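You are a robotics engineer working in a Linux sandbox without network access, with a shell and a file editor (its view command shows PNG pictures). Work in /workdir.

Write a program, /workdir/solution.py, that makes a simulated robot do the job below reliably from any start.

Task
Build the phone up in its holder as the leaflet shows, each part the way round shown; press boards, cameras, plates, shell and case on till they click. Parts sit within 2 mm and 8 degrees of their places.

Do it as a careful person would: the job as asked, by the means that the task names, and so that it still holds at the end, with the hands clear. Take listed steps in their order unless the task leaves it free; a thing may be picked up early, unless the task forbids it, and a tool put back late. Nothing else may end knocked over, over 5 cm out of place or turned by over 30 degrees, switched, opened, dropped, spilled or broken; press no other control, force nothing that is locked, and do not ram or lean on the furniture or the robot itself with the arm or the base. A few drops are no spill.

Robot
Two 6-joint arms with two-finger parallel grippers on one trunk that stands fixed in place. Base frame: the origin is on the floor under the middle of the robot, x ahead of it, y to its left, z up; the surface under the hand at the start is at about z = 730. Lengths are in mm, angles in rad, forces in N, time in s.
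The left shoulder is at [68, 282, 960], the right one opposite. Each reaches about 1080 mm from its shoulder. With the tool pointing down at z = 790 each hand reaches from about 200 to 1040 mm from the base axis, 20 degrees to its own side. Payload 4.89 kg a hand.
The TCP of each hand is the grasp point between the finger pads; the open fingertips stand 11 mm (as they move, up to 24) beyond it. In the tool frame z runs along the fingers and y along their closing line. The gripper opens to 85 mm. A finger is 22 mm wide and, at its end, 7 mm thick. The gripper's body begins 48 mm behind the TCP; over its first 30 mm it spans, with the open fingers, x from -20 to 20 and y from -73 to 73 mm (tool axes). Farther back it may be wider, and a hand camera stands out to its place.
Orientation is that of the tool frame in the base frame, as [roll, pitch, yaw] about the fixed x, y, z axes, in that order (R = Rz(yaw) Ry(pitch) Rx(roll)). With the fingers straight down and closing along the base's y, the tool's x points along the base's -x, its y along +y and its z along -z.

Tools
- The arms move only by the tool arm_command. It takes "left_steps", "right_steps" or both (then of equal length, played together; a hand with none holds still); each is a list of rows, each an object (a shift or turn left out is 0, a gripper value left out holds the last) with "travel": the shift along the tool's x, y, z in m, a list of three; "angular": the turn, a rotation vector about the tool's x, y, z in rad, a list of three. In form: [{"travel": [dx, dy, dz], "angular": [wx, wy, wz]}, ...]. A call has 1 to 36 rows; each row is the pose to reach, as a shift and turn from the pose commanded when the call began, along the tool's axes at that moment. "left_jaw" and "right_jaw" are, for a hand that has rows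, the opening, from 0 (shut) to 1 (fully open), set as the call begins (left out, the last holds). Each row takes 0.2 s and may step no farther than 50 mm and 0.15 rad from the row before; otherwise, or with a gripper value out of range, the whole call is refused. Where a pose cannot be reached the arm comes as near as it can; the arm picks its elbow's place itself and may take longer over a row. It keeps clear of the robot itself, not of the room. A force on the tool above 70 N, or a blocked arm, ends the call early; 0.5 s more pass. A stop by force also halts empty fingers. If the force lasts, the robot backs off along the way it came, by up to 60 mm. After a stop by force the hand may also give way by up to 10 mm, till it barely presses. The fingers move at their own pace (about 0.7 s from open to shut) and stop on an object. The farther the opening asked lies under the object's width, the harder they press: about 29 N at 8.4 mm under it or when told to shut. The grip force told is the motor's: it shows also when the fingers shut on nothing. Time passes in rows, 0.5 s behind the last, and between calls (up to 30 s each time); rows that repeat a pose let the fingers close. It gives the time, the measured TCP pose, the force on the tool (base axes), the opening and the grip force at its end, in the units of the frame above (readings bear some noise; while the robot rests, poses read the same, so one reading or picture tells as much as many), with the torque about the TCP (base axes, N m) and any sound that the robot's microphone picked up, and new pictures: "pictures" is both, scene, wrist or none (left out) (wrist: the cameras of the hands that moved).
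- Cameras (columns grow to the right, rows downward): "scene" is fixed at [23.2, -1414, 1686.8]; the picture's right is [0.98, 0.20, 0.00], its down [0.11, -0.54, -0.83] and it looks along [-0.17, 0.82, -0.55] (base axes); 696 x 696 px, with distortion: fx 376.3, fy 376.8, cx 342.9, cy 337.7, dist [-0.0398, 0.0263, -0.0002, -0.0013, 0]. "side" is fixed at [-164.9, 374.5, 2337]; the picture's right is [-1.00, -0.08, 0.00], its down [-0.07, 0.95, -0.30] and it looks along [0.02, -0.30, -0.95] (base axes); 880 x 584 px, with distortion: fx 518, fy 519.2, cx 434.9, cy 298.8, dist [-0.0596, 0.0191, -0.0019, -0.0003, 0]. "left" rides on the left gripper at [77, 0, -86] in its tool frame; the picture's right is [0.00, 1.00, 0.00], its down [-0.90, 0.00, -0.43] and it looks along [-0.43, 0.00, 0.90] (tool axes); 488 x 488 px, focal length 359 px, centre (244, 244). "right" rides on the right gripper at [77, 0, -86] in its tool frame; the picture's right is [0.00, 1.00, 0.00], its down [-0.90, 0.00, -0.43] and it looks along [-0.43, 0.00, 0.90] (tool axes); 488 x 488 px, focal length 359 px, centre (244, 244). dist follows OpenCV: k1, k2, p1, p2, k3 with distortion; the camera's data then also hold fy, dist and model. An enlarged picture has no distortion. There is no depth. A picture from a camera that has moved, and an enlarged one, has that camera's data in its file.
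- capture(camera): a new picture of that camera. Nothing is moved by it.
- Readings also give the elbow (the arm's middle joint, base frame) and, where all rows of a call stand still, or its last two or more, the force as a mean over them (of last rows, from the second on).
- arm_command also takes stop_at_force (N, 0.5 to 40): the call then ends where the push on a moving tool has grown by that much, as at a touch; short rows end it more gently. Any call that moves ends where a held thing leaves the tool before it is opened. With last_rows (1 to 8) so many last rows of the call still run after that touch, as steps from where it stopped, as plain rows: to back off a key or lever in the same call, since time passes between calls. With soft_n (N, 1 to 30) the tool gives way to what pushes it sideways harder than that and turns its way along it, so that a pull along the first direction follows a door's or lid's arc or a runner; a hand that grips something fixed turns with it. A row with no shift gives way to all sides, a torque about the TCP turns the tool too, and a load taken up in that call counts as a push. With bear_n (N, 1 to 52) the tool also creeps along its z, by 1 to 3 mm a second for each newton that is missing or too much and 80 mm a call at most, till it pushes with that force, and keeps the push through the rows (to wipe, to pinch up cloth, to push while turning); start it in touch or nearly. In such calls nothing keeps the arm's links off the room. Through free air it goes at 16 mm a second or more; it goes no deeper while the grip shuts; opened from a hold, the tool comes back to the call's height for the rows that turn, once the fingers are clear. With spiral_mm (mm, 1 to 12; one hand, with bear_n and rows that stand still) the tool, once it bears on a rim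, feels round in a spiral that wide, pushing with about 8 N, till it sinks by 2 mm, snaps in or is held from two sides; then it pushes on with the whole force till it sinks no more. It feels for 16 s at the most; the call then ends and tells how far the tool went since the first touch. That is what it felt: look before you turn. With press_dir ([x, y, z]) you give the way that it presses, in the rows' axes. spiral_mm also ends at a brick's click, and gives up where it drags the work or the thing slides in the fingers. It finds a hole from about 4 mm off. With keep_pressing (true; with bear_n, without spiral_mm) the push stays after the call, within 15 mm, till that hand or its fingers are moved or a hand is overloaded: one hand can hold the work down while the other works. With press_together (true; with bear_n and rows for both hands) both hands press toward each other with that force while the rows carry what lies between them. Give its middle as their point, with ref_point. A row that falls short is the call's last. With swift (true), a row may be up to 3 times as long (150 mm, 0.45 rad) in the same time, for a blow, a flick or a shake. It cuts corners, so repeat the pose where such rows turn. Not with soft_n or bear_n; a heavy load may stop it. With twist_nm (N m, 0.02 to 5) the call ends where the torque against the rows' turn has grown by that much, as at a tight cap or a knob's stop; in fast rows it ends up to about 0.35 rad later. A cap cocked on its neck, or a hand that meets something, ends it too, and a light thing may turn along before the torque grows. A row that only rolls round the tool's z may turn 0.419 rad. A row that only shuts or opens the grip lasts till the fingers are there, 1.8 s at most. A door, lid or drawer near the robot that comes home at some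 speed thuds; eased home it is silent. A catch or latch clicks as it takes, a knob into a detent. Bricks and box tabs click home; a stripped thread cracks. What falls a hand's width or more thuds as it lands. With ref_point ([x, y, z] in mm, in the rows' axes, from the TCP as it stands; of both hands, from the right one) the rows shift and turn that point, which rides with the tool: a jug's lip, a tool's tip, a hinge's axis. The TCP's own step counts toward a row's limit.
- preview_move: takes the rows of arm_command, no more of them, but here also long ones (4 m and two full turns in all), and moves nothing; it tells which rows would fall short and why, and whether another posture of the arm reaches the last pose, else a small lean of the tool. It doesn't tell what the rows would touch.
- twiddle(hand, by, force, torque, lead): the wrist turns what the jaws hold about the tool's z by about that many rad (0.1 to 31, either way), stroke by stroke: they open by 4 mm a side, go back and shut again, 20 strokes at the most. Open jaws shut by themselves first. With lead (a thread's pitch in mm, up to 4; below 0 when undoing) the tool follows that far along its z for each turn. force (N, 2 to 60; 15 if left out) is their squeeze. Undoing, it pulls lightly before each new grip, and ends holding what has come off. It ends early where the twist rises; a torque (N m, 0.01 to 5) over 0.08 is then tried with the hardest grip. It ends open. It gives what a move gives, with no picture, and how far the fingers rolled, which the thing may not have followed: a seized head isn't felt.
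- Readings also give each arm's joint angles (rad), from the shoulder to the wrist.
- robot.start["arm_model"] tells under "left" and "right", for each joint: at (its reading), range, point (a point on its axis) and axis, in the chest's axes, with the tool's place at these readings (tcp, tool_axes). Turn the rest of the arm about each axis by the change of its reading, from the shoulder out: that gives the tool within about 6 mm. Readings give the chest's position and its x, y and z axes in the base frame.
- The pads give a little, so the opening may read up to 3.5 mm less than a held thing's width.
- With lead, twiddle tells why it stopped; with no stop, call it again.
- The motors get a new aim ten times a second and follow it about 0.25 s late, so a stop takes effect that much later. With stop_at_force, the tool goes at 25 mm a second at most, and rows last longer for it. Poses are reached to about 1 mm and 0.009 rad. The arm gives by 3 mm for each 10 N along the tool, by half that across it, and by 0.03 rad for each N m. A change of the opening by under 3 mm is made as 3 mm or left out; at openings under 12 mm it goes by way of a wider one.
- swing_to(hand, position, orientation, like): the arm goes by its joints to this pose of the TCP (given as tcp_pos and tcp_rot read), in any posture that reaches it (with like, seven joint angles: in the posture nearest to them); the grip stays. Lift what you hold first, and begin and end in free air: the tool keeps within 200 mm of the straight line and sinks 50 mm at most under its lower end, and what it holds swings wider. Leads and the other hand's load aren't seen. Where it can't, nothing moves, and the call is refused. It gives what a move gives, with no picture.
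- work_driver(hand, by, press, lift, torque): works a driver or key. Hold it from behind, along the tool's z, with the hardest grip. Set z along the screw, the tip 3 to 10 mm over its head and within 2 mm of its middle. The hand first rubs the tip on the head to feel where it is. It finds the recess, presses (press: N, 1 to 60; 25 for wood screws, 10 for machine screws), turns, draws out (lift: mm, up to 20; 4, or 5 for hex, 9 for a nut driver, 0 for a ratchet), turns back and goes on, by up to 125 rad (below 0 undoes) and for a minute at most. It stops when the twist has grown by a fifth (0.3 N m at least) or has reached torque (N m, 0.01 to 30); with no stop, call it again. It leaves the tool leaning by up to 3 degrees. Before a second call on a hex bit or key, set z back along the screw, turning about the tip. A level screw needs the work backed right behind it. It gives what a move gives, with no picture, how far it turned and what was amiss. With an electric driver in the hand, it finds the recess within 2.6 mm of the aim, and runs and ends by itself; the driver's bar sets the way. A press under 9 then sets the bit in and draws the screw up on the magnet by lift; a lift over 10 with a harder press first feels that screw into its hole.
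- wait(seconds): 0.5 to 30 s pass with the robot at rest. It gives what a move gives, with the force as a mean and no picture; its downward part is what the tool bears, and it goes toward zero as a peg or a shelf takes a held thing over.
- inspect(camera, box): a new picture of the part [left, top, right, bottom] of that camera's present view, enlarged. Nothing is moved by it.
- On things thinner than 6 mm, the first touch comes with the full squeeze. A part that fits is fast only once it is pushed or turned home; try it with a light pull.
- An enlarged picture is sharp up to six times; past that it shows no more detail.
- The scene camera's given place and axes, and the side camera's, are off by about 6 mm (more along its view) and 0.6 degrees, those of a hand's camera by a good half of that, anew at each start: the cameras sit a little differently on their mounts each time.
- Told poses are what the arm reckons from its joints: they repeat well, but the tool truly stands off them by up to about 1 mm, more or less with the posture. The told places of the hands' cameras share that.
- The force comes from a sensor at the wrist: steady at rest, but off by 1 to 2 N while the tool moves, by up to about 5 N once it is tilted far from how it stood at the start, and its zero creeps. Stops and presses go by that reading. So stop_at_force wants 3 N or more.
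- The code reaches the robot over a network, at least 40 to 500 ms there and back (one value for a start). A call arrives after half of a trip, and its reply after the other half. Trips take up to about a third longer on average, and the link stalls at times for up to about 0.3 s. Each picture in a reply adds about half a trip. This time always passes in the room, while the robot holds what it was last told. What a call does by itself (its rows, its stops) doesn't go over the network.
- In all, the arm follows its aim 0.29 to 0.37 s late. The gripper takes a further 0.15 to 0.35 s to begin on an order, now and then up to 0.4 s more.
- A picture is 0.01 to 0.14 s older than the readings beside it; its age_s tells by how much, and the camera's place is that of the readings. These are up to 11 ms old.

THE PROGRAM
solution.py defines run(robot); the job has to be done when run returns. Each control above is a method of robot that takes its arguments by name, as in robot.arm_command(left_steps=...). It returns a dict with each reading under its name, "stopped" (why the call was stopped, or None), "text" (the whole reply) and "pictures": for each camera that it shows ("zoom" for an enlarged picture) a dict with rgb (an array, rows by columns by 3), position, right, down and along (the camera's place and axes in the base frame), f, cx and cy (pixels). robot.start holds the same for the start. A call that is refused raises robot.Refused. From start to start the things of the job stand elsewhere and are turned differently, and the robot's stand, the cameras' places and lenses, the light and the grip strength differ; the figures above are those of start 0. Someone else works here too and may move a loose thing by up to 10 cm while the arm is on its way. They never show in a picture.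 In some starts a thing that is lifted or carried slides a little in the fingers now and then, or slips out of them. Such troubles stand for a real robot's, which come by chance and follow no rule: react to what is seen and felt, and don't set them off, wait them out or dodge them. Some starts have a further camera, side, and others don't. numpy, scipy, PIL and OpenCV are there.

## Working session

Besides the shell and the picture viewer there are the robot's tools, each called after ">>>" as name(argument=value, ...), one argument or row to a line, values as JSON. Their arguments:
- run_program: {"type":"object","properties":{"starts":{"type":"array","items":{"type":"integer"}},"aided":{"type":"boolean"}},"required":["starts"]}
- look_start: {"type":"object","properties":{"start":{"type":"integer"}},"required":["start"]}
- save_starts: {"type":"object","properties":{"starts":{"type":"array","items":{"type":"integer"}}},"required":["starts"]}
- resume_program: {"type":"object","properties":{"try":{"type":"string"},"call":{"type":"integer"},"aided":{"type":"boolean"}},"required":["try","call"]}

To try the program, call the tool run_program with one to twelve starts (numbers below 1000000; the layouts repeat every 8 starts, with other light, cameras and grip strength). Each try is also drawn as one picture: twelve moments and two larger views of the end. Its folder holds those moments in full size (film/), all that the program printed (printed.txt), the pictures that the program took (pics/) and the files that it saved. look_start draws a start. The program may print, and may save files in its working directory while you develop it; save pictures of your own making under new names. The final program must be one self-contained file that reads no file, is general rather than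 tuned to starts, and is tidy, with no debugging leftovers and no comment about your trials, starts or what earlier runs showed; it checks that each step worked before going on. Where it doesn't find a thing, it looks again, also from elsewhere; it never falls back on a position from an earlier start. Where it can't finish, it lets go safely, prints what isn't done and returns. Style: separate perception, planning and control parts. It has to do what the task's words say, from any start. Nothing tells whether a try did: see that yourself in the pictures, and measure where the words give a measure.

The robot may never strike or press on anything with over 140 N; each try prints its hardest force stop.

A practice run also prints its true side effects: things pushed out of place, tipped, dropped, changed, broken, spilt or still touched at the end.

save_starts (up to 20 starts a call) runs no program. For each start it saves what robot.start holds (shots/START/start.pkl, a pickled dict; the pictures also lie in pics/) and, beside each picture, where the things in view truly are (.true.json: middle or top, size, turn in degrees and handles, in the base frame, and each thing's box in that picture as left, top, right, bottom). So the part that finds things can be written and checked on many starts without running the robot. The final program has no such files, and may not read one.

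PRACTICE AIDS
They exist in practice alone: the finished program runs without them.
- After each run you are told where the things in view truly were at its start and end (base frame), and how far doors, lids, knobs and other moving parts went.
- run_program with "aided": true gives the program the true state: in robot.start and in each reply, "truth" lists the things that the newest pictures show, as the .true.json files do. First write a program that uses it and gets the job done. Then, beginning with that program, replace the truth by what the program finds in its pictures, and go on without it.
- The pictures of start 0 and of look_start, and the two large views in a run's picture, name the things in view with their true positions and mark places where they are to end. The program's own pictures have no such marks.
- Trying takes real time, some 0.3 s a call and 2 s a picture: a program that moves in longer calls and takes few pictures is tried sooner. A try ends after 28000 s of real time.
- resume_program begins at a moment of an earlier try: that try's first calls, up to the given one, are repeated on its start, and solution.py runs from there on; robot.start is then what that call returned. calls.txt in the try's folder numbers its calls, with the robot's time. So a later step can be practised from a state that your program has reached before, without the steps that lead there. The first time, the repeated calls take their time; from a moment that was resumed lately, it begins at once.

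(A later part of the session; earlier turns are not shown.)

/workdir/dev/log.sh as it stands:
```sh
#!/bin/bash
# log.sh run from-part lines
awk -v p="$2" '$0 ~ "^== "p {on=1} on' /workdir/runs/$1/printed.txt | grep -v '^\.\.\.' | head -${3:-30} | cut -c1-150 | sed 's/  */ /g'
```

```bash
cd /workdir && wc -l dev/src/* && bash dev/log.sh 031_start46 earp 40
```

```text
   90 dev/src/00_geometry.py
  167 dev/src/10_models.py
  424 dev/src/20_perception.py
  186 dev/src/25_finding.py
  339 dev/src/30_planning.py
  201 dev/src/40_control.py
  378 dev/src/50_job.py
 1785 total
== earpiece (call 184, cpu 24)
 #191 measure 0.93/0.00/0.89 [ 41.6 241.3 -10.9] [180. 1.4 0. ]
 plan 8.3 w 15.2 bite 3.8 slack 2.5 at [ 0. -4.1 -4.3] pick -89/55 -> [-142. 195. -6.] -0/-35
 #200 follow 0.83/0.65 [ 0.03 -0.05 -0.18] [-0.9 0.1 0. ] open 19.8
 #205 gripped 0.84/0.09 [-0.35 -0.11 -0.44] [-1.9 -0.4 1. ] open 15.4
 #207 stopped in row 21 (left hand): the held thing left the tool; the commanded pose is now the measured one
 #207 T: tcp-aim [0. 0. 0.] F [-0.9 -1.3 1.8] open 9.6 stopped in row 21 (left hand): the held thing left the tool;
Trying again: the left arm was stopped in row 21 (left hand): the held thing left the tool.
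 #215 measure 0.00/0.00/0.00 [-55.5 215.3 9.5] [81.1 46.3 46.3]
 #223 measure 0.88/0.76/0.71 [-43. 244.1 -13.2] [89. 15.4 15.4]
 no plan
 #223 T: tcp-aim [-0.18 0.02 0.17] F [-0.5 -0.5 0.8] open 85.1 
Trying again: there is no way to grip the earpiece.
 #229 measure 0.88/0.77/0.72 [-43.1 244. -13. ] [89. 15.5 15.5]
 no plan
 #229 T: tcp-aim [ 0.01 0.48 -0.07] F [-1. -0.8 0.8] open 85.1 
Trying again: there is no way to grip the earpiece.
 #235 measure 0.88/0.77/0.73 [-42.9 243.8 -12.7] [89. 15.5 15.5]
 no plan
 #235 T: tcp-aim [-0.29 0.14 0.22] F [-0.6 -0.6 0.7] open 85.1 
Trying again: there is no way to grip the earpiece.
 #241 measure 0.88/0.77/0.73 [-42.9 244. -13. ] [89. 15.5 15.5]
 no plan
 #241 T: tcp-aim [-0.12 -0.37 0.09] F [-0.4 -0.5 0.7] open 85.1 
Trying again: there is no way to grip the earpiece.
 #247 measure 0.87/0.74/0.72 [-42.9 244. -12.8] [89. 15.4 15.4]
 no plan
 #247 T: tcp-aim [-0.15 0.46 -0.19] F [-0.9 -1.1 0.9] open 85.1 
Trying again: there is no way to grip the earpiece.
 #253 measure 0.88/0.76/0.71 [-42.9 244.1 -13. ] [89. 15.4 15.4]
 no plan
 #253 T: tcp-aim [-0.3 0.45 -0.48] F [-0.6 -0.8 0.9] open 85.1 
Trying again: there is no way to grip the earpiece.
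 #259 measure 0.87/0.77/0.69 [-43.1 244. -13. ] [89. 15.5 15.5]
 no plan
 #259 T: tcp-aim [-0.23 0.41 -0.47] F [-0.8 -1.4 0.8] open 85.1 
Trying again: there is no way to grip the earpiece.
 #265 measure 0.88/0.77/0.71 [-43.1 243.8 -13. ] [89. 15.5 15.5]
 no plan
 #265 T: tcp-aim [-0.63 -0.15 0.11] F [-0.7 -1.3 0.9] open 85.1 
```

```bash
cd /workdir && cat dev/src/00_geometry.py dev/src/10_models.py
```

```text
"""Builds the phone up in its holder, in the order of the leaflet.

Parts of this file: geometry, models (what the things look like and where they belong),
perception (finding things in the hand cameras' pictures), planning (grasps that clear the
surroundings), control (arm moves) and the job. Lengths are in mm, angles in rad, forces in N.
"""
import copy
from collections import namedtuple
from contextlib import suppress
from dataclasses import dataclass
from itertools import product

import cv2
import numpy as np
from scipy.ndimage import gaussian_filter1d
from scipy.optimize import least_squares
from scipy.spatial.transform import Rotation

# ======================================================================================
# Geometry
# ======================================================================================

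rad = np.radians
inv = np.linalg.inv
norm = np.linalg.norm
EX, EY, EZ = np.eye(3)


def pose(position=(0, 0, 0), rotation=None):
    T = np.eye(4)
    T[:3, 3] = position
    if rotation is not None:
        T[:3, :3] = rotation
    return T


def shift(x=0.0, y=0.0, z=0.0):
    return pose((x, y, z))


def turn(axis, angle):
    return pose(rotation=cv2.Rodrigues(np.asarray(axis, float) * angle)[0])


def twist(x):
    """The pose of a six-vector: shift, then rotation vector."""
    return pose(x[:3], cv2.Rodrigues(np.array(x[3:6], float))[0])


def untwist(T):
    return np.r_[T[:3, 3], Rotation.from_matrix(T[:3, :3]).as_rotvec()]


def apply(T, points):
    return np.asarray(points, float) @ T[:3, :3].T + T[:3, 3]


def unit(v):
    return v / np.maximum(norm(v, axis=-1, keepdims=True), 1e-12)


def placed(T, position):
    """T's orientation at another position."""
    return pose(position, T[:3, :3])


def heading(T):
    return np.arctan2(T[1, 0], T[0, 0])


def tilt(T):
    return np.arccos(np.clip(T[2, 2], -1, 1))


def angle_between(A, B):
    return np.arccos(np.clip((np.trace(A[:3, :3].T @ B[:3, :3]) - 1) / 2, -1, 1))


def levelled(T):
    """T turned the least way so that the axis nearest to the vertical is vertical."""
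    k = np.argmax(np.abs(T[2, :3]))
    up = T[:3, k] * np.sign(T[2, k])
    return placed(turn(unit(np.cross(up, EZ)), np.arccos(min(1.0, up[2]))) @ T, T[:3, 3])


def box_corners(low, high):
    return np.array([[x, y, z] for x in (low[0], high[0]) for y in (low[1], high[1])
                     for z in (low[2], high[2])], float)


# ======================================================================================
# Models
# ======================================================================================
# A thing's frame has its origin under its middle. For a phone part the right way round it is
# parallel to the chassis's frame: y towards the camera end, x away from the SIM slot, z up.

Prism = namedtuple('Prism', 'x y sx sy z0 z1 colour corner fillet traced face', defaults=(0.0, 0.0, True, None))
Prism.__doc__ = """An upright prism on a rounded rectangle; with z0 == z1, a mark on top of one.

With a face (one of the LIES) it is given in that turned frame, and shows only while that frame is upright.
"""

LIES = [turn(axis, quarters * np.pi / 2) for axis, quarters in ((EX, 0), (EX, 2), (EX, 1), (EY, 1), (EX, 3), (EY, 3))]

BLACK, DARK, GREY, LIGHT_GREY = (48, 48, 48), (66, 66, 67), (125, 125, 125), (185, 185, 185)
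SILVER, WHITE = (165, 160, 150), (200, 196, 186)
GREEN, BLUE, NAVY, RED = (42, 88, 58), (44, 70, 118), (64, 84, 128), (162, 52, 46)
ORANGE, COPPER, GOLD, YELLOW, PINK = (200, 116, 37), (180, 115, 50), (200, 157, 55), (195, 143, 32), (208, 88, 140)


def mark(x, y, sx, sy, z, colour, corner=0.0):
    return Prism(x, y, sx, sy, z, z, colour, corner)


def underside(x, y, sx, sy, colour):
    return Prism(x, -y, sx, sy, 0.0, 0.0, colour, face=LIES[1])


def disc(x, y, diameter, z0, z1, colour):
    return Prism(x, y, diameter, diameter, z0, z1, colour, diameter / 2)


def block(x, y, sx, sy, z0, z1, colour, inset=0.0):
    """A box whose sides lie in the shade, so that only the outline of its top shows well."""
    shaded = tuple(0.6 * c for c in colour)
    return [Prism(x, y, sx, sy, z0, z1, shaded, traced=False), mark(x, y, sx - inset, sy - inset, z1, colour)]


def stout_block(sx, sy, sz, colour, inset):
    """As block, for a box that may lie on any of its faces."""
    prisms = block(0, 0, sx, sy, 0, sz, colour)[:1]
    for lie in LIES:
        size, (x, y, z) = np.abs(lie[:3, :3].T) @ (sx, sy, sz), apply(inv(lie), (0, 0, sz / 2))
        prisms.append(mark(x, y, *(size[:2] - inset), z + size[2] / 2, colour)._replace(face=lie))
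    return prisms


LOOKS = {
    'main board': [
        *block(0, 0, 34.2, 26.2, 0, 1.0, GREEN),
        *block(10.04, 4.53, 10.1, 11.1, 1.0, 2.2, BLACK),
        *block(10.29, -7.55, 10.5, 7.05, 1.0, 2.7, ORANGE),
        *block(-6.83, 0, 17.2, 22.9, 1.0, 2.7, SILVER),
        underside(0, 0, 34.2, 26.2, GREEN)],
    'large camera': [
        Prism(0, 0, 13.5, 13.5, 0, 5.9, BLACK, fillet=0.4),
        disc(0, 0, 10.8, 5.9, 6.3, DARK),
        disc(0, 0, 8.75, 6.4, 6.4, (60, 60, 62)),
        disc(0, 0, 6.05, 6.9, 6.9, BLACK)],
    'small camera': [
        Prism(0, 0, 10.1, 10.1, 0, 5.6, GOLD, fillet=0.4),
        disc(0, 0, 7.55, 5.6, 6.0, BLACK)],
    'earpiece': [
        Prism(0, 0, 15.2, 7.2, 0, 5.35, RED, fillet=0.9),
        mark(0, 0, 11.27, 4.04, 5.35, DARK)],
    'vibration motor': [
        *stout_block(13.45, 7.15, 5.05, WHITE, 0.12),
        mark(0, 0, 9.1, 4.9, 5.45, LIGHT_GREY)],
    'vibration motor from afar': stout_block(13.45, 7.15, 5.05, WHITE, 0.12),
    'charging board': [
        *block(0, 0, 22.1, 18.8, 0, 1.0, BLUE),
        *block(0, 6.05, 18.1, 4.04, 1.0, 3.0, BLACK),
        *block(0, -5.36, 8.8, 7.5, 1.0, 4.3, SILVER, 0.8),
        underside(0, 0, 22.1, 18.8, BLUE)],
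    'loudspeaker': [
        *stout_block(24.8, 18.8, 5.4, BLACK, 0.4),
        mark(0, 0, 18.1, 12.1, 5.7, SILVER),
        mark(0, 0, 15.06, 9.03, 5.7, DARK, 2)],
    'battery': [
        Prism(0, 0, 50.55, 62.65, 0, 6, SILVER, fillet=1.0),
        mark(0, 24.96, 46, 8, 6, ORANGE)],
    'board shield': block(0, 0, 34.1, 26.1, 0, 1.0, SILVER) + [underside(0, 0, 34.1, 26.1, SILVER)] + [
        disc(5.515 * i, 5.02 * j, 1.95, 1.0, 1.0, BLACK) for i in (-2, -1, 0, 1, 2) for j in (-1.5, -0.5, 0.5, 1.5)],
    'antenna plate': block(0, 0, 49, 18.8, 0, 1.0, WHITE) + [underside(0, 0, 49, 18.8, WHITE)] + [
        mark(s * x, s * y, sx, sy, 1.0, COPPER) for s in (1, -1)
        for x, y, sx, sy in ((21.1, 0, 1.4, 12), (16.55, -6, 9.1, 1.4), (12, -1.5, 1.4, 9), (8, 3, 8, 1.4))],
    'rear shell': [
        Prism(0, 0, 57.2, 128.4, 0, 5.6, NAVY, 8, 0.8),
        mark(18.48, 47.65, 14.9, 29.84, 5.6, BLACK, 6)],
    'SIM carrier': [
        *block(0, 0, 22.9, 14.3, 0, 1.8, DARK),
        mark(-10.4, 0, 2.1, 14.3, 1.8, SILVER),
        mark(2.04, 0, 12.14, 8.95, 1.8, PINK),
        underside(0, 0, 22.9, 14.3, DARK),
        underside(-10.4, 0, 2.1, 14.3, SILVER)],
    'bumper case': [
        Prism(0, 0, 61, 132.2, 0, 10.6, YELLOW, 10, 0.8),
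        mark(18.3, 47.1, 16, 30.5, 10.6, BLACK)],
    'chassis': [
        Prism(0, 0, 57.2, 128.4, 3.0, 3.0, GREY, 8, traced=False),
        mark(18.66, 54.29, 2.4, 7.0, 2.9, GOLD),
        mark(18.66, 40.35, 2.2, 6.0, 2.9, GOLD),
        mark(18.66, 29.61, 6.0, 2.0, 2.9, GOLD),
        mark(0.0, 57.61, 8.0, 2.0, 2.9, GOLD),
        mark(-14.04, 20.07, 10.0, 4.0, 2.9, GOLD),
        mark(12.04, -50.88, 7.0, 3.0, 2.9, GOLD),
        mark(-13.04, -50.88, 12.0, 3.0, 2.9, GOLD),
        mark(0.0, -11.04, 40.0, 50.0, 3.0, BLACK, 2),
        Prism(-7.1, 38.94, 34.8, 26.8, 5.5, 5.5, DARK, traced=False),
        mark(4.0, 38.94, 3.15, 14.15, 5.5, GOLD)],
    'chassis from afar': [
        mark(0, 0, 57.2, 128.4, 5, GREY, 8),
        mark(0.0, -11.04, 40.0, 50.0, 3.0, BLACK, 2),
        mark(-7.1, 38.94, 36, 28, 5.5, DARK)],
    'tray': [mark(0, 0, 265, 165, 0, DARK)],
}


@dataclass(frozen=True)
class Part:
    name: str
    side: str           # the arm that handles it, and the tray that it comes on
    stand: tuple        # its pedestal, in the tray's frame
    seat: tuple         # its place, in the chassis's frame
    height: float       # of its highest point
    guide: float        # how far the walls around that place rise above it
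    ways: int           # how many headings look the same
    thumb: tuple        # where the shut fingers press on it: x and y from its middle, and their pitch
    clicks: bool
    tumbles: bool = False   # stout enough to rest on a side


PARTS = [
    Part('main board', 'left', (-2.5, -2.5), (-7.1, 38.94, 5.45), 2.7, 4.2, 1, (0, 0, 0), True),
    Part('large camera', 'left', (-92.5, -2.5), (18.66, 54.29, 3), 6.95, 3.0, 4, (5, 1, 0), True, True),
    Part('small camera', 'left', (-2.5, -57.5), (18.66, 40.35, 3), 6.65, 3.0, 4, (5, -2.5, 0), True, True),
    Part('vibration motor', 'left', (-92.5, -57.5), (18.66, 29.6, 3), 5.45, 3.0, 2, (5, -4, 0), False, True),
    Part('earpiece', 'left', (87.5, 57.5), (0, 57.6, 3), 5.35, 3.0, 2, (-4, 4, 0), False, True),
    Part('charging board', 'left', (87.5, -57.5), (-13.04, -50.88, 3), 4.35, 4.4, 1, (0, -1, -25), True),
    Part('loudspeaker', 'left', (-92.5, 57.5), (12.04, -50.88, 3), 5.35, 3.0, 2, (-4, 0, 0), False, True),
    Part('battery', 'right', (97.5, 32.5), (0, -7.7, 3), 6.0, 3.0, 1, (0, 0, 0), False),
    Part('board shield', 'left', (87.5, -2.5), (-7.1, 38.94, 9.1), 1.0, 1.0, 2, (0, 0, 0), True),
    Part('antenna plate', 'left', (-2.5, 57.5), (0, -50.88, 9.1), 1.0, 1.0, 2, (0, 0, 0), True),
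    Part('rear shell', 'right', (-92.5, -2.5), (0, 0, 6.0), 5.6, 1.0, 1, (0, 0, 0), True),
    Part('SIM carrier', 'right', (97.5, -52.5), (-17.1, 38.94, 2.55), 1.8, 0.0, 1, (0, 0, 0), False),
    Part('bumper case', 'right', (2.5, -2.5), (0, 0, 2.7), 10.6, 1.0, 1, (0, 0, 0), True),
]

SIM = PARTS[-2]

# Heights in the chassis's frame.
MAT, TRAY, PEDESTAL, FLOOR, RIBS, SAFE = -20.0, -17.0, -10.0, 3.0, 6.2, 26.0
PEDESTAL_SHARE = 0.75
CLEARING = (-135.0, -95.0)  # places along x on the free stretch of mat in front of the holder

WIDEST, PAD_HALF_WIDTH, PAD_THICKNESS = 85.0, 11.0, 7.0
WALL, SLOT_ENTRY = -28.6, 14.7    # the wall with the SIM slot; how far the carrier sticks out when it is let go
ABOVE_SLOT = box_corners((WALL, -64, 4.6), (-WALL, 64, 11.6))

# What stands in the fingers' way at the holder: x from, to, y from, to, top.
HOLDER_BLOCKS = [(-24, 24, -70, 70, 0), (-25, 25, -95, 95, -14)] + [
    (*x, *y, 2.1) for x in ((-34, -15), (15, 34)) for y in ((-70, -50), (50, 70))]
CHASSIS_BLOCKS = [(-28.6, 28.6, -64.3, 64.3, 7.4)] + [
    (*x, *y, 10.1) for x in ((-25.5, -20), (6, 11.3)) for y in ((24.5, 30), (47, 53.5))] + [
    (*sorted((s * x0, s * x1)), *y, 10.1) for s in (1, -1) for x0, x1, y in (
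        (24.7, 25.8, (-56, -46)), (15, 22, (-41.4, -40.3)), (15, 22, (-61.5, -60.4)))]
```

```bash
cd /workdir && cat dev/src/30_planning.py
```

```text
# ======================================================================================
# Planning
# ======================================================================================
# A solid is a box, held as the 4 x 4 matrix that maps the cube from -1 to 1 onto it.
# The tip frame has the tool's axes and its origin midway between the ends of the fingers.

BITE = 3.5              # how far the pads should reach below a part's upper edge
SHALLOW = 2.2           # at less than this they hold a part only with a corner, and only when they lean a little
MAX_YAW, MAX_TILT = rad(125), rad(56)
TIPPING = rad(75)       # a flat part that is let go at this tilt falls on its underside
CUBE = box_corners((-1, -1, -1), (1, 1, 1))

Grasp = namedtuple('Grasp', 'tips width bite slack way')
Grasp.__doc__ = "The tip frame in the part's frame, width and depth gripped, the play of each open finger, the way out."
Plan = namedtuple('Plan', 'cost grasp goal')


def finger_length(opening):
    """How far the fingertips stand beyond the TCP: they swing on links of 57 mm."""
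    return 24.1 - 57 + np.sqrt(57 ** 2 - ((opening - 11) / 2) ** 2)


def upright(yaw=0.0, pitch=0.0):
    """The tool pointing down, leant forwards and then turned about the vertical, in degrees."""
    return turn(EZ, rad(yaw)) @ turn(EY, rad(pitch) + np.pi)


def viewpoint(point, orientation, distance, camera):
    """The tool pose of that orientation at which its camera looks at the point from that distance."""
    turned = orientation @ camera
    return placed(turned, point - distance * turned[:3, 2]) @ inv(camera)


def solid(x0, x1, y0, y1, z0, z1):
    return pose(((x0 + x1) / 2, (y0 + y1) / 2, (z0 + z1) / 2), np.diag([x1 - x0, y1 - y0, z1 - z0]) / 2)


def part_solids(part):
    shape = SHAPES[part.name]
    return np.array([solid(p.x - p.sx / 2, p.x + p.sx / 2, p.y - p.sy / 2, p.y + p.sy / 2, p.z0, p.z1 + 0.7 * (p.corner * 2 == p.sx))
                     for p in shape.prisms if p.z1 > p.z0])


def hand_solids(width, slack=0.0):
    """The fingers, swept from that width to their open place, then palm, camera and wrist; in the tip frame."""
    inner, outer = width / 2, width / 2 + slack + PAD_THICKNESS
    fingers = [solid(-half, half, *sorted((s * inner, s * (outer + back))), -72, -start)
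               for s in (1, -1) for half, back, start in ((PAD_HALF_WIDTH, 0, 0), (8, 7.3, 5.5))]
    palm = 65 + 0.12 * width
    return np.array(fingers + [solid(-22, 22, -palm, palm, -110, -50), solid(55, 100, -25, 25, -150, -100),
                               solid(-48, 48, -48, 48, -330, -100)])


def grown(solids, sideways, upwards):
    """The solids made larger by a margin to the sides and above."""
    solids = np.array(solids)
    edges = solids[:, :3, :3]
    lengths = norm(edges, axis=1, keepdims=True)
    edges *= 1 + np.where(np.abs(edges[:, 2:]) > 0.7 * lengths, upwards, sideways) / lengths
    return solids


def corners_of(solids):
    return np.vstack([apply(S, CUBE) for S in solids])


def headroom(moving, fixed, way=EZ, offsets=((0, 0, 0),)):
    """For each offset of the moving solids: how far they must go along way to be clear of the fixed ones for good."""
    a, b = (s.reshape(-1, 3, 4) for s in np.broadcast_arrays(moving[:, None, :3], fixed[None, :, :3]))
    ea, eb = (unit(s[..., :3].swapaxes(1, 2)) for s in (a, b))
    axes = np.concatenate([ea, eb, np.cross(ea[:, :, None], eb[:, None]).reshape(-1, 9, 3)], 1)
    axes = unit(np.where(norm(axes, axis=2, keepdims=True) < 1e-3, way, axes))
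    axes *= np.where(axes @ way < 0, -1, 1)[..., None]
    reach = (np.abs(axes @ a[..., :3]).sum(2) + np.abs(axes @ b[..., :3]).sum(2))[..., None]
    gap, moves = axes @ (a - b)[..., 3:], axes @ np.transpose(offsets)
    rate = np.maximum(axes @ way, 1e-6)[..., None]
    enter, leave = ((-reach - gap - moves) / rate).max(1), ((reach - gap - moves) / rate).min(1)
    return np.where(enter < leave, leave, -np.inf).max(0)


def near(solids, point):
    """Those of the solids that a hand at the point may meet: the taller they are, the farther off."""
    inside = np.clip(np.einsum('kij,j->ki', inv(solids), np.r_[point, 1]), -1, 1)
    height = solids[:, 2, 3] + np.abs(solids[:, 2, :3]).sum(1) - point[2]
    return solids[norm(np.einsum('kij,kj->ki', solids, inside)[:, :3] - point, axis=1) < 130 + 2 * np.maximum(height, 0)]


def up_axis(T):
    """The axis of the thing's own frame that points most nearly upwards."""
    k = np.argmax(np.abs(T[2, :3]))
    return np.eye(3)[k] * np.sign(T[2, k])


def best_way_round(part, T, frame):
    """Of the poses that look the same as T, the one that is turned least from frame, or is rolled about its x."""
    alike = [T @ turn(EZ, 2 * np.pi * k / part.ways) for k in range(part.ways)]
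    return max(alike, key=lambda other: other[:3, 0] @ frame[:3, 0] + 0.5 * other[:3, 1] @ frame[:3, 1])


def attitude(tool):
    """The tool's orientation as a lean about x and about y, after a turn about the vertical."""
    lean = unit(np.cross(tool[:3, 2], EZ)) * np.arccos(np.clip(-tool[2, 2], -1, 1))
    return np.r_[lean[:2], heading(turn(lean, -1) @ tool @ inv(upright()))]


def posture_cost(tool):
    """How awkward the tool's orientation is; infinite where it shouldn't be used."""
    lean = np.arccos(np.clip(-tool[2, 2], -1, 1))
    yaw = abs(np.arctan2(-tool[0, 1] - tool[1, 0], tool[1, 1] - tool[0, 0]))
    return 1.5 * lean + 1.5 * lean ** 2 + 0.2 * yaw if lean < MAX_TILT and yaw < MAX_YAW else np.inf


def grasp_families(part, T):
    """For each closing direction and pitch: the tips' orientation and places (part's frame), width, bites and costs."""
    body = part_solids(part)[0]
    half, up = np.diag(body)[:3], up_axis(T)
    wanted = BITE if half[2] < 5 else 2 * BITE
    for closing in np.vstack([np.eye(3), -np.eye(3)]):
        width = 2 * half @ np.abs(closing)
        if closing @ up or not 4 < width < WIDEST - 10:
            continue
        along = np.cross(up, closing)
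        length, top = 2 * half @ np.abs(along), body[:3, 3] + up * half
        span = min(length / 2 + 7, 14)
        spots = np.linspace(-0.5, 0.5, 41) * min(length, 60)
        for pitch in rad([0, -12, 12, -20, 20, -25, 25, -40, 40, -50, 50, -55, 55]):
            R = pose(rotation=np.c_[along, closing, -up]) @ turn(EY, pitch)
            if not np.isfinite(posture_cost(T @ R)):
                continue
            corner = -PAD_HALF_WIDTH * np.sign(pitch) * R[:3, 0]
            offsets, depths = (g.ravel() for g in np.meshgrid(np.arange(-span, span + 0.1, 0.7),
                                                              np.arange(0.5, wanted + 1.5 - corner @ up, 0.35)))
            places = top + np.outer(offsets, along) - np.outer(depths + corner @ up, up)
            edge = (top + spots[:, None] * along - places[:, None]) @ R[:3, :3]
            inside = np.minimum(2 * (PAD_HALF_WIDTH - np.abs(edge[..., 0])), -edge[..., 2])
            bite, share = inside.max(1), np.clip(inside / wanted, 0, 1)
            hold = np.minimum(share.mean(1) * min(length, 60) / min(length, 12), share.max(1))
            off_centre = np.abs(share @ spots) / np.maximum(share.sum(1), 1e-6)
            pinch = depths < SHALLOW
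            bite[pinch], off_centre[pinch] = depths[pinch], np.abs(offsets + corner @ along)[pinch]
            hold[pinch] = (0.15 + 0.03 * depths[pinch]) * (off_centre[pinch] < length / 2 - 1.5) * (rad(15) < abs(pitch) < rad(30))
            cost = 12 * (1 - hold) ** 1.5 + 0.1 * off_centre + 0.02 * np.abs(offsets) + 0.1 * np.abs(bite - wanted - 0.5)
            good = (hold > 0.14) & (bite < 9)
            if good.any():
                yield R, places[good], width, bite[good], cost[good] + posture_cost(T @ R)


def plan_handling(part, T, goals, obstacles, guide, reachable, failed=()):
    """The best grasp of the part at T that can also set it down at one of the goals, or None.

    Up to the height guide above a goal, its walls lead a part that is let go.
    Grasps like the failed ones (tip frames, as they stood) cost more.
    """
    best = Plan(np.inf, None, None)
    here = near(obstacles, T[:3, 3])
    for R, places, width, bite, cost in sorted(grasp_families(part, T), key=lambda family: family[-1].min()):
        ends = sorted(((goal, extra + posture_cost(goal @ R)) for goal, extra in goals), key=lambda end: end[1])
        for other in (other for other in failed if angle_between(T @ R, other) < rad(7)):
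            cost += 1.5 * np.exp(-norm(apply(T, places) - other[:3, 3], axis=1) / 12)
        if not ends or cost.min() + ends[0][1] >= best.cost:
            continue
        closing = T[:3, :3] @ R[:3, 1]
        way = unit(EZ - closing[2] * closing)
        slack, crowding = np.zeros(len(places)), np.full(len(places), np.inf)
        left = np.flatnonzero(cost + ends[0][1] < best.cost)
        for play, margin, penalty in ((1.2, 0.4, 3.0), (1.7, 0.8, 1.2), (2.5, 1.3, 0.0)):
            hand = T @ R @ hand_solids(width, play)
            left = left[headroom(hand, grown(here, margin, 0.15 + margin / 4), way, places[left] @ T[:3, :3].T) <= 0]
            slack[left], crowding[left] = play, penalty
        for goal, extra in ends:
            left = np.flatnonzero(cost + crowding + extra < best.cost)
            if not len(left):
                break
            drop = release_height(goal @ R, width, obstacles, places[left] @ goal[:3, :3].T)
            total = (cost + crowding)[left] + extra + 0.5 * drop + 1.5 * np.maximum(drop - guide, 0)
            total[drop > guide + (3 if guide else 0.6)] = np.inf
            k = left[total.argmin()]
            grasp = Grasp(placed(R, places[k]), width, bite[k], slack[k], way)
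            if total.min() < best.cost:
                if not reachable(T @ grasp.tips):
                    break
                if reachable(goal @ grasp.tips):
                    best = Plan(total.min(), grasp, goal)
    return best if best.grasp else None


def release_height(tips, width, obstacles, offsets=((0, 0, 0),), margin=0.8):
    """How far above that pose the fingers must stay so that they can open."""
    there = grown(near(obstacles, tips[:3, 3]), margin, 0.35)
    return np.maximum(headroom(tips @ hand_solids(width, 1.8), there, EZ, offsets), 0)


class Bench:
    """What one arm knows of the bench, in the terms of its own readings."""

    def __init__(self, side, chassis, fitted, reachable):
        self.side, self.chassis, self.fitted, self.reachable = side, chassis, fitted, reachable
        self.tray = None
        self.loose = {}     # where the parts that aren't fitted were last known
        self.failed = []    # the tip frames of grasps that did not hold

    def height(self, level):
        return self.chassis[2, 3] + level

    def seat(self, part):
        return self.chassis @ shift(*part.seat)

    def stand(self, part):
        return self.tray @ shift(*part.stand, PEDESTAL - TRAY)

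    def pedestal(self, part):
        x, y = SHAPES[part.name].size[:2] * PEDESTAL_SHARE / 2
        return self.stand(part) @ solid(-x, x, -y, y, MAT - PEDESTAL, 0)

    def over_chassis(self, point):
        return bool(np.all(np.abs(apply(inv(self.chassis), point)[:2]) < SHAPES['chassis'].size[:2] / 2))

    def blocks(self, table):
        return self.chassis @ np.array([solid(*row[:4], MAT, row[4]) for row in table])

    def supports(self):
        """The table, the holder, the tray and its pedestals."""
        x, y = SHAPES['tray'].size[:2] / 2
        fixed = [self.chassis @ solid(-500, 500, -600, 600, MAT - 30, MAT), self.tray @ solid(-x, x, -y, y, MAT - TRAY - 5, 0)]
        return np.array([*fixed, *self.blocks(HOLDER_BLOCKS), *(self.pedestal(part) for part in PARTS if part.side == self.side)])

    def neighbours(self, but):
        """The loose parts, with room for what a distant picture leaves open."""
        return [S for part, T in self.loose.items() if part != but for S in grown(T @ part_solids(part), 1, 3)]

    def obstacles(self, but):
        """All that the hand must keep off, the unknown things behind and beside the work area included."""
        beyond = [shift(110, 0, MAT) @ turn(EY, rad(27)) @ solid(0, 300, -600, 600, 0, 400),
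                  solid(-250, 200, 340, 600, MAT, 115), solid(-250, 200, -600, -340, MAT, 115)]
        fitted = [S for part in self.fitted if part != but for S in self.seat(part) @ part_solids(part)]
        return np.array([*self.supports(), *(self.chassis @ np.array(beyond)), *self.blocks(CHASSIS_BLOCKS), *fitted, *self.neighbours(but)])

    def can_lie(self, part, T):
        """Whether a part at T neither floats nor is sunk into what bears it."""
        solids = T @ part_solids(part)
        if self.over_chassis(apply(T, SHAPES[part.name].middle)) and corners_of(solids)[:, 2].min() < self.height(-1):
            return False
        sunk = headroom(grown(solids[:1], -1.5, 0), self.supports())[0] > 2.5
        return not sunk and headroom(grown(solids, 1.5, 0), self.obstacles(part))[0] > -3

    def rested(self, part, T):
        """A measured pose, levelled if it is nearly level and set on what bears it if it nearly is."""
        shape = SHAPES[part.name]
        if angle_between(T, levelled(T)) < rad(4):
            T = centred(shape, levelled(T), apply(T, shape.middle))
            levels = (MAT, TRAY, PEDESTAL)
        else:
            levels = (MAT, TRAY)
        lowest = corners_of(T @ part_solids(part))[:, 2].min()
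        bearing = [self.height(level) - lowest for level in levels]
        gap = min(bearing, key=abs)
        return shift(z=gap) @ T if abs(gap) < 1.4 else T

    def fallen(self, part, T):
        """Where a part that is lost at T is likeliest to lie."""
        T = centred(SHAPES[part.name], levelled(T), apply(T, SHAPES[part.name].middle))
        return shift(z=headroom(T @ part_solids(part), self.obstacles(part))[0]) @ T

    def stands(self, part, lie, turning):
        """Poses on free pedestals where the part can wait, lying so, each with a cost.

        For turning it over, the fingers must be able to reach down beside the pedestal.
        """
        shape, options = SHAPES[part.name], []
        for owner in (other for other in PARTS if other.side == self.side):
            for quarter in range(4):
                T = turn(EZ, quarter * np.pi / 2) @ lie
                size, room = np.abs(T[:3, :3]) @ shape.size, SHAPES[owner.name].size[:2] * PEDESTAL_SHARE
                T = centred(shape, self.stand(owner) @ T, apply(self.stand(owner), (0, 0, size[2] / 2)))
                others = np.array(self.neighbours(part) or [self.chassis @ solid(-1, 1, -1, 1, -1, 1)])
                if np.any(room < 0.3 * size[:2]) or headroom(grown(T @ part_solids(part), 4, 0), others)[0] > 0:
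                    continue
                if turning and size[1] > room[1] + 2 and size[1] >= size[0] - 1:
                    options.append((T, owner.stand[0] / 30))
                elif not turning and np.all(room < size[:2] - 1):
                    options.append((T, 0.5 * (owner != part) + 4 * (quarter > 0) + owner.stand[0] / 300))
        return sorted(options, key=lambda option: option[1])[:6]

    def delivery(self, part):
        """Where the fingers bring the part: its seat, or for the SIM carrier the mouth of its slot."""
        return self.seat(part) @ shift(x=-SLOT_ENTRY * (part is SIM))

    def in_slot(self, T):
        """Whether the nose of the SIM carrier, at T, is inside its slot."""
        x, y, z = apply(inv(self.seat(SIM)) @ T, (SHAPES[SIM.name].high[0], 0, 0))
        return x > SHAPES[SIM.name].low[0] and abs(y) < 2.5 and abs(z) < 2.5 and angle_between(T, self.chassis) < rad(14)

    def delivered(self, part, T):
        return self.in_slot(T) if part is SIM else self.is_at(T, self.seat(part), 1.6, 3.2, 7)

    def is_at(self, T, goal, sideways, proud, angle):
        off = (inv(goal) @ T)[:3, 3]
        return norm(off[:2]) < sideways and -1 < off[2] < proud and angle_between(T, goal) < rad(angle)

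    def clearings(self, part, lies):
        """Poses on the free mat with the part in one of these lies, each with a cost."""
        shape, options = SHAPES[part.name], []
        for lie, eighth, x in product(lies, range(8), CLEARING):
            T = centred(shape, turn(EZ, eighth * np.pi / 4) @ lie, np.array([x, 0, 0]))
            options.append((self.chassis @ shift(z=MAT - apply(T, shape.corners)[:, 2].min()) @ T, 0))
        return options

    def plan(self, part, T, haste=0.0):
        """The next handling of the part: to its seat if a grasp allows that, else aside into a better lie.

        With more haste, a poorer grasp is good enough to go straight to the seat.
        """
        obstacles = self.obstacles(part)

        def onward(start):
            return plan_handling(part, start, [(self.delivery(part), 0)], obstacles, part.guide, self.reachable, self.failed)

        def aside(goals, fall=0):
            fresh = [(goal, cost) for goal, cost in goals if not self.is_at(T, goal, 3, 2, 10)]
            return plan_handling(part, T, fresh, obstacles, fall, self.reachable, self.failed)

        up, same = up_axis(T), pose(rotation=np.round((turn(EZ, -heading_of(levelled(T))) @ levelled(T))[:3, :3]))
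        if up[2] < 0 and not part.tumbles:
            tipped = [turn(axis, sign * TIPPING) for axis in (EX, EY) for sign in (1, -1)]
            return (aside(self.clearings(part, tipped), 6) or aside(self.stands(part, same, False))
                    or aside(self.clearings(part, [same])))
        direct, stands = onward(T), self.stands(part, np.eye(4), False)[:4]
        later = [(goal, cost, onward(goal)) for goal, cost in stands]
        least = min((plan.cost for _, _, plan in later if plan), default=np.inf)
        excess = direct.cost - least if direct and direct.grasp.bite >= SHALLOW else np.inf
        if excess < 1.2 + haste:
            return direct
        plan = aside([(goal, cost + plan.cost - least) for goal, cost, plan in later if plan])
        if plan or direct:
            return plan if plan and excess > 0.4 * plan.cost else direct
        plan = aside(self.stands(part, turn(EX, np.pi / 2), True)) if up[2] < 0 else None
        return plan or aside(self.stands(part, same, up[2] < 1)) or aside(self.clearings(part, [same]))
```

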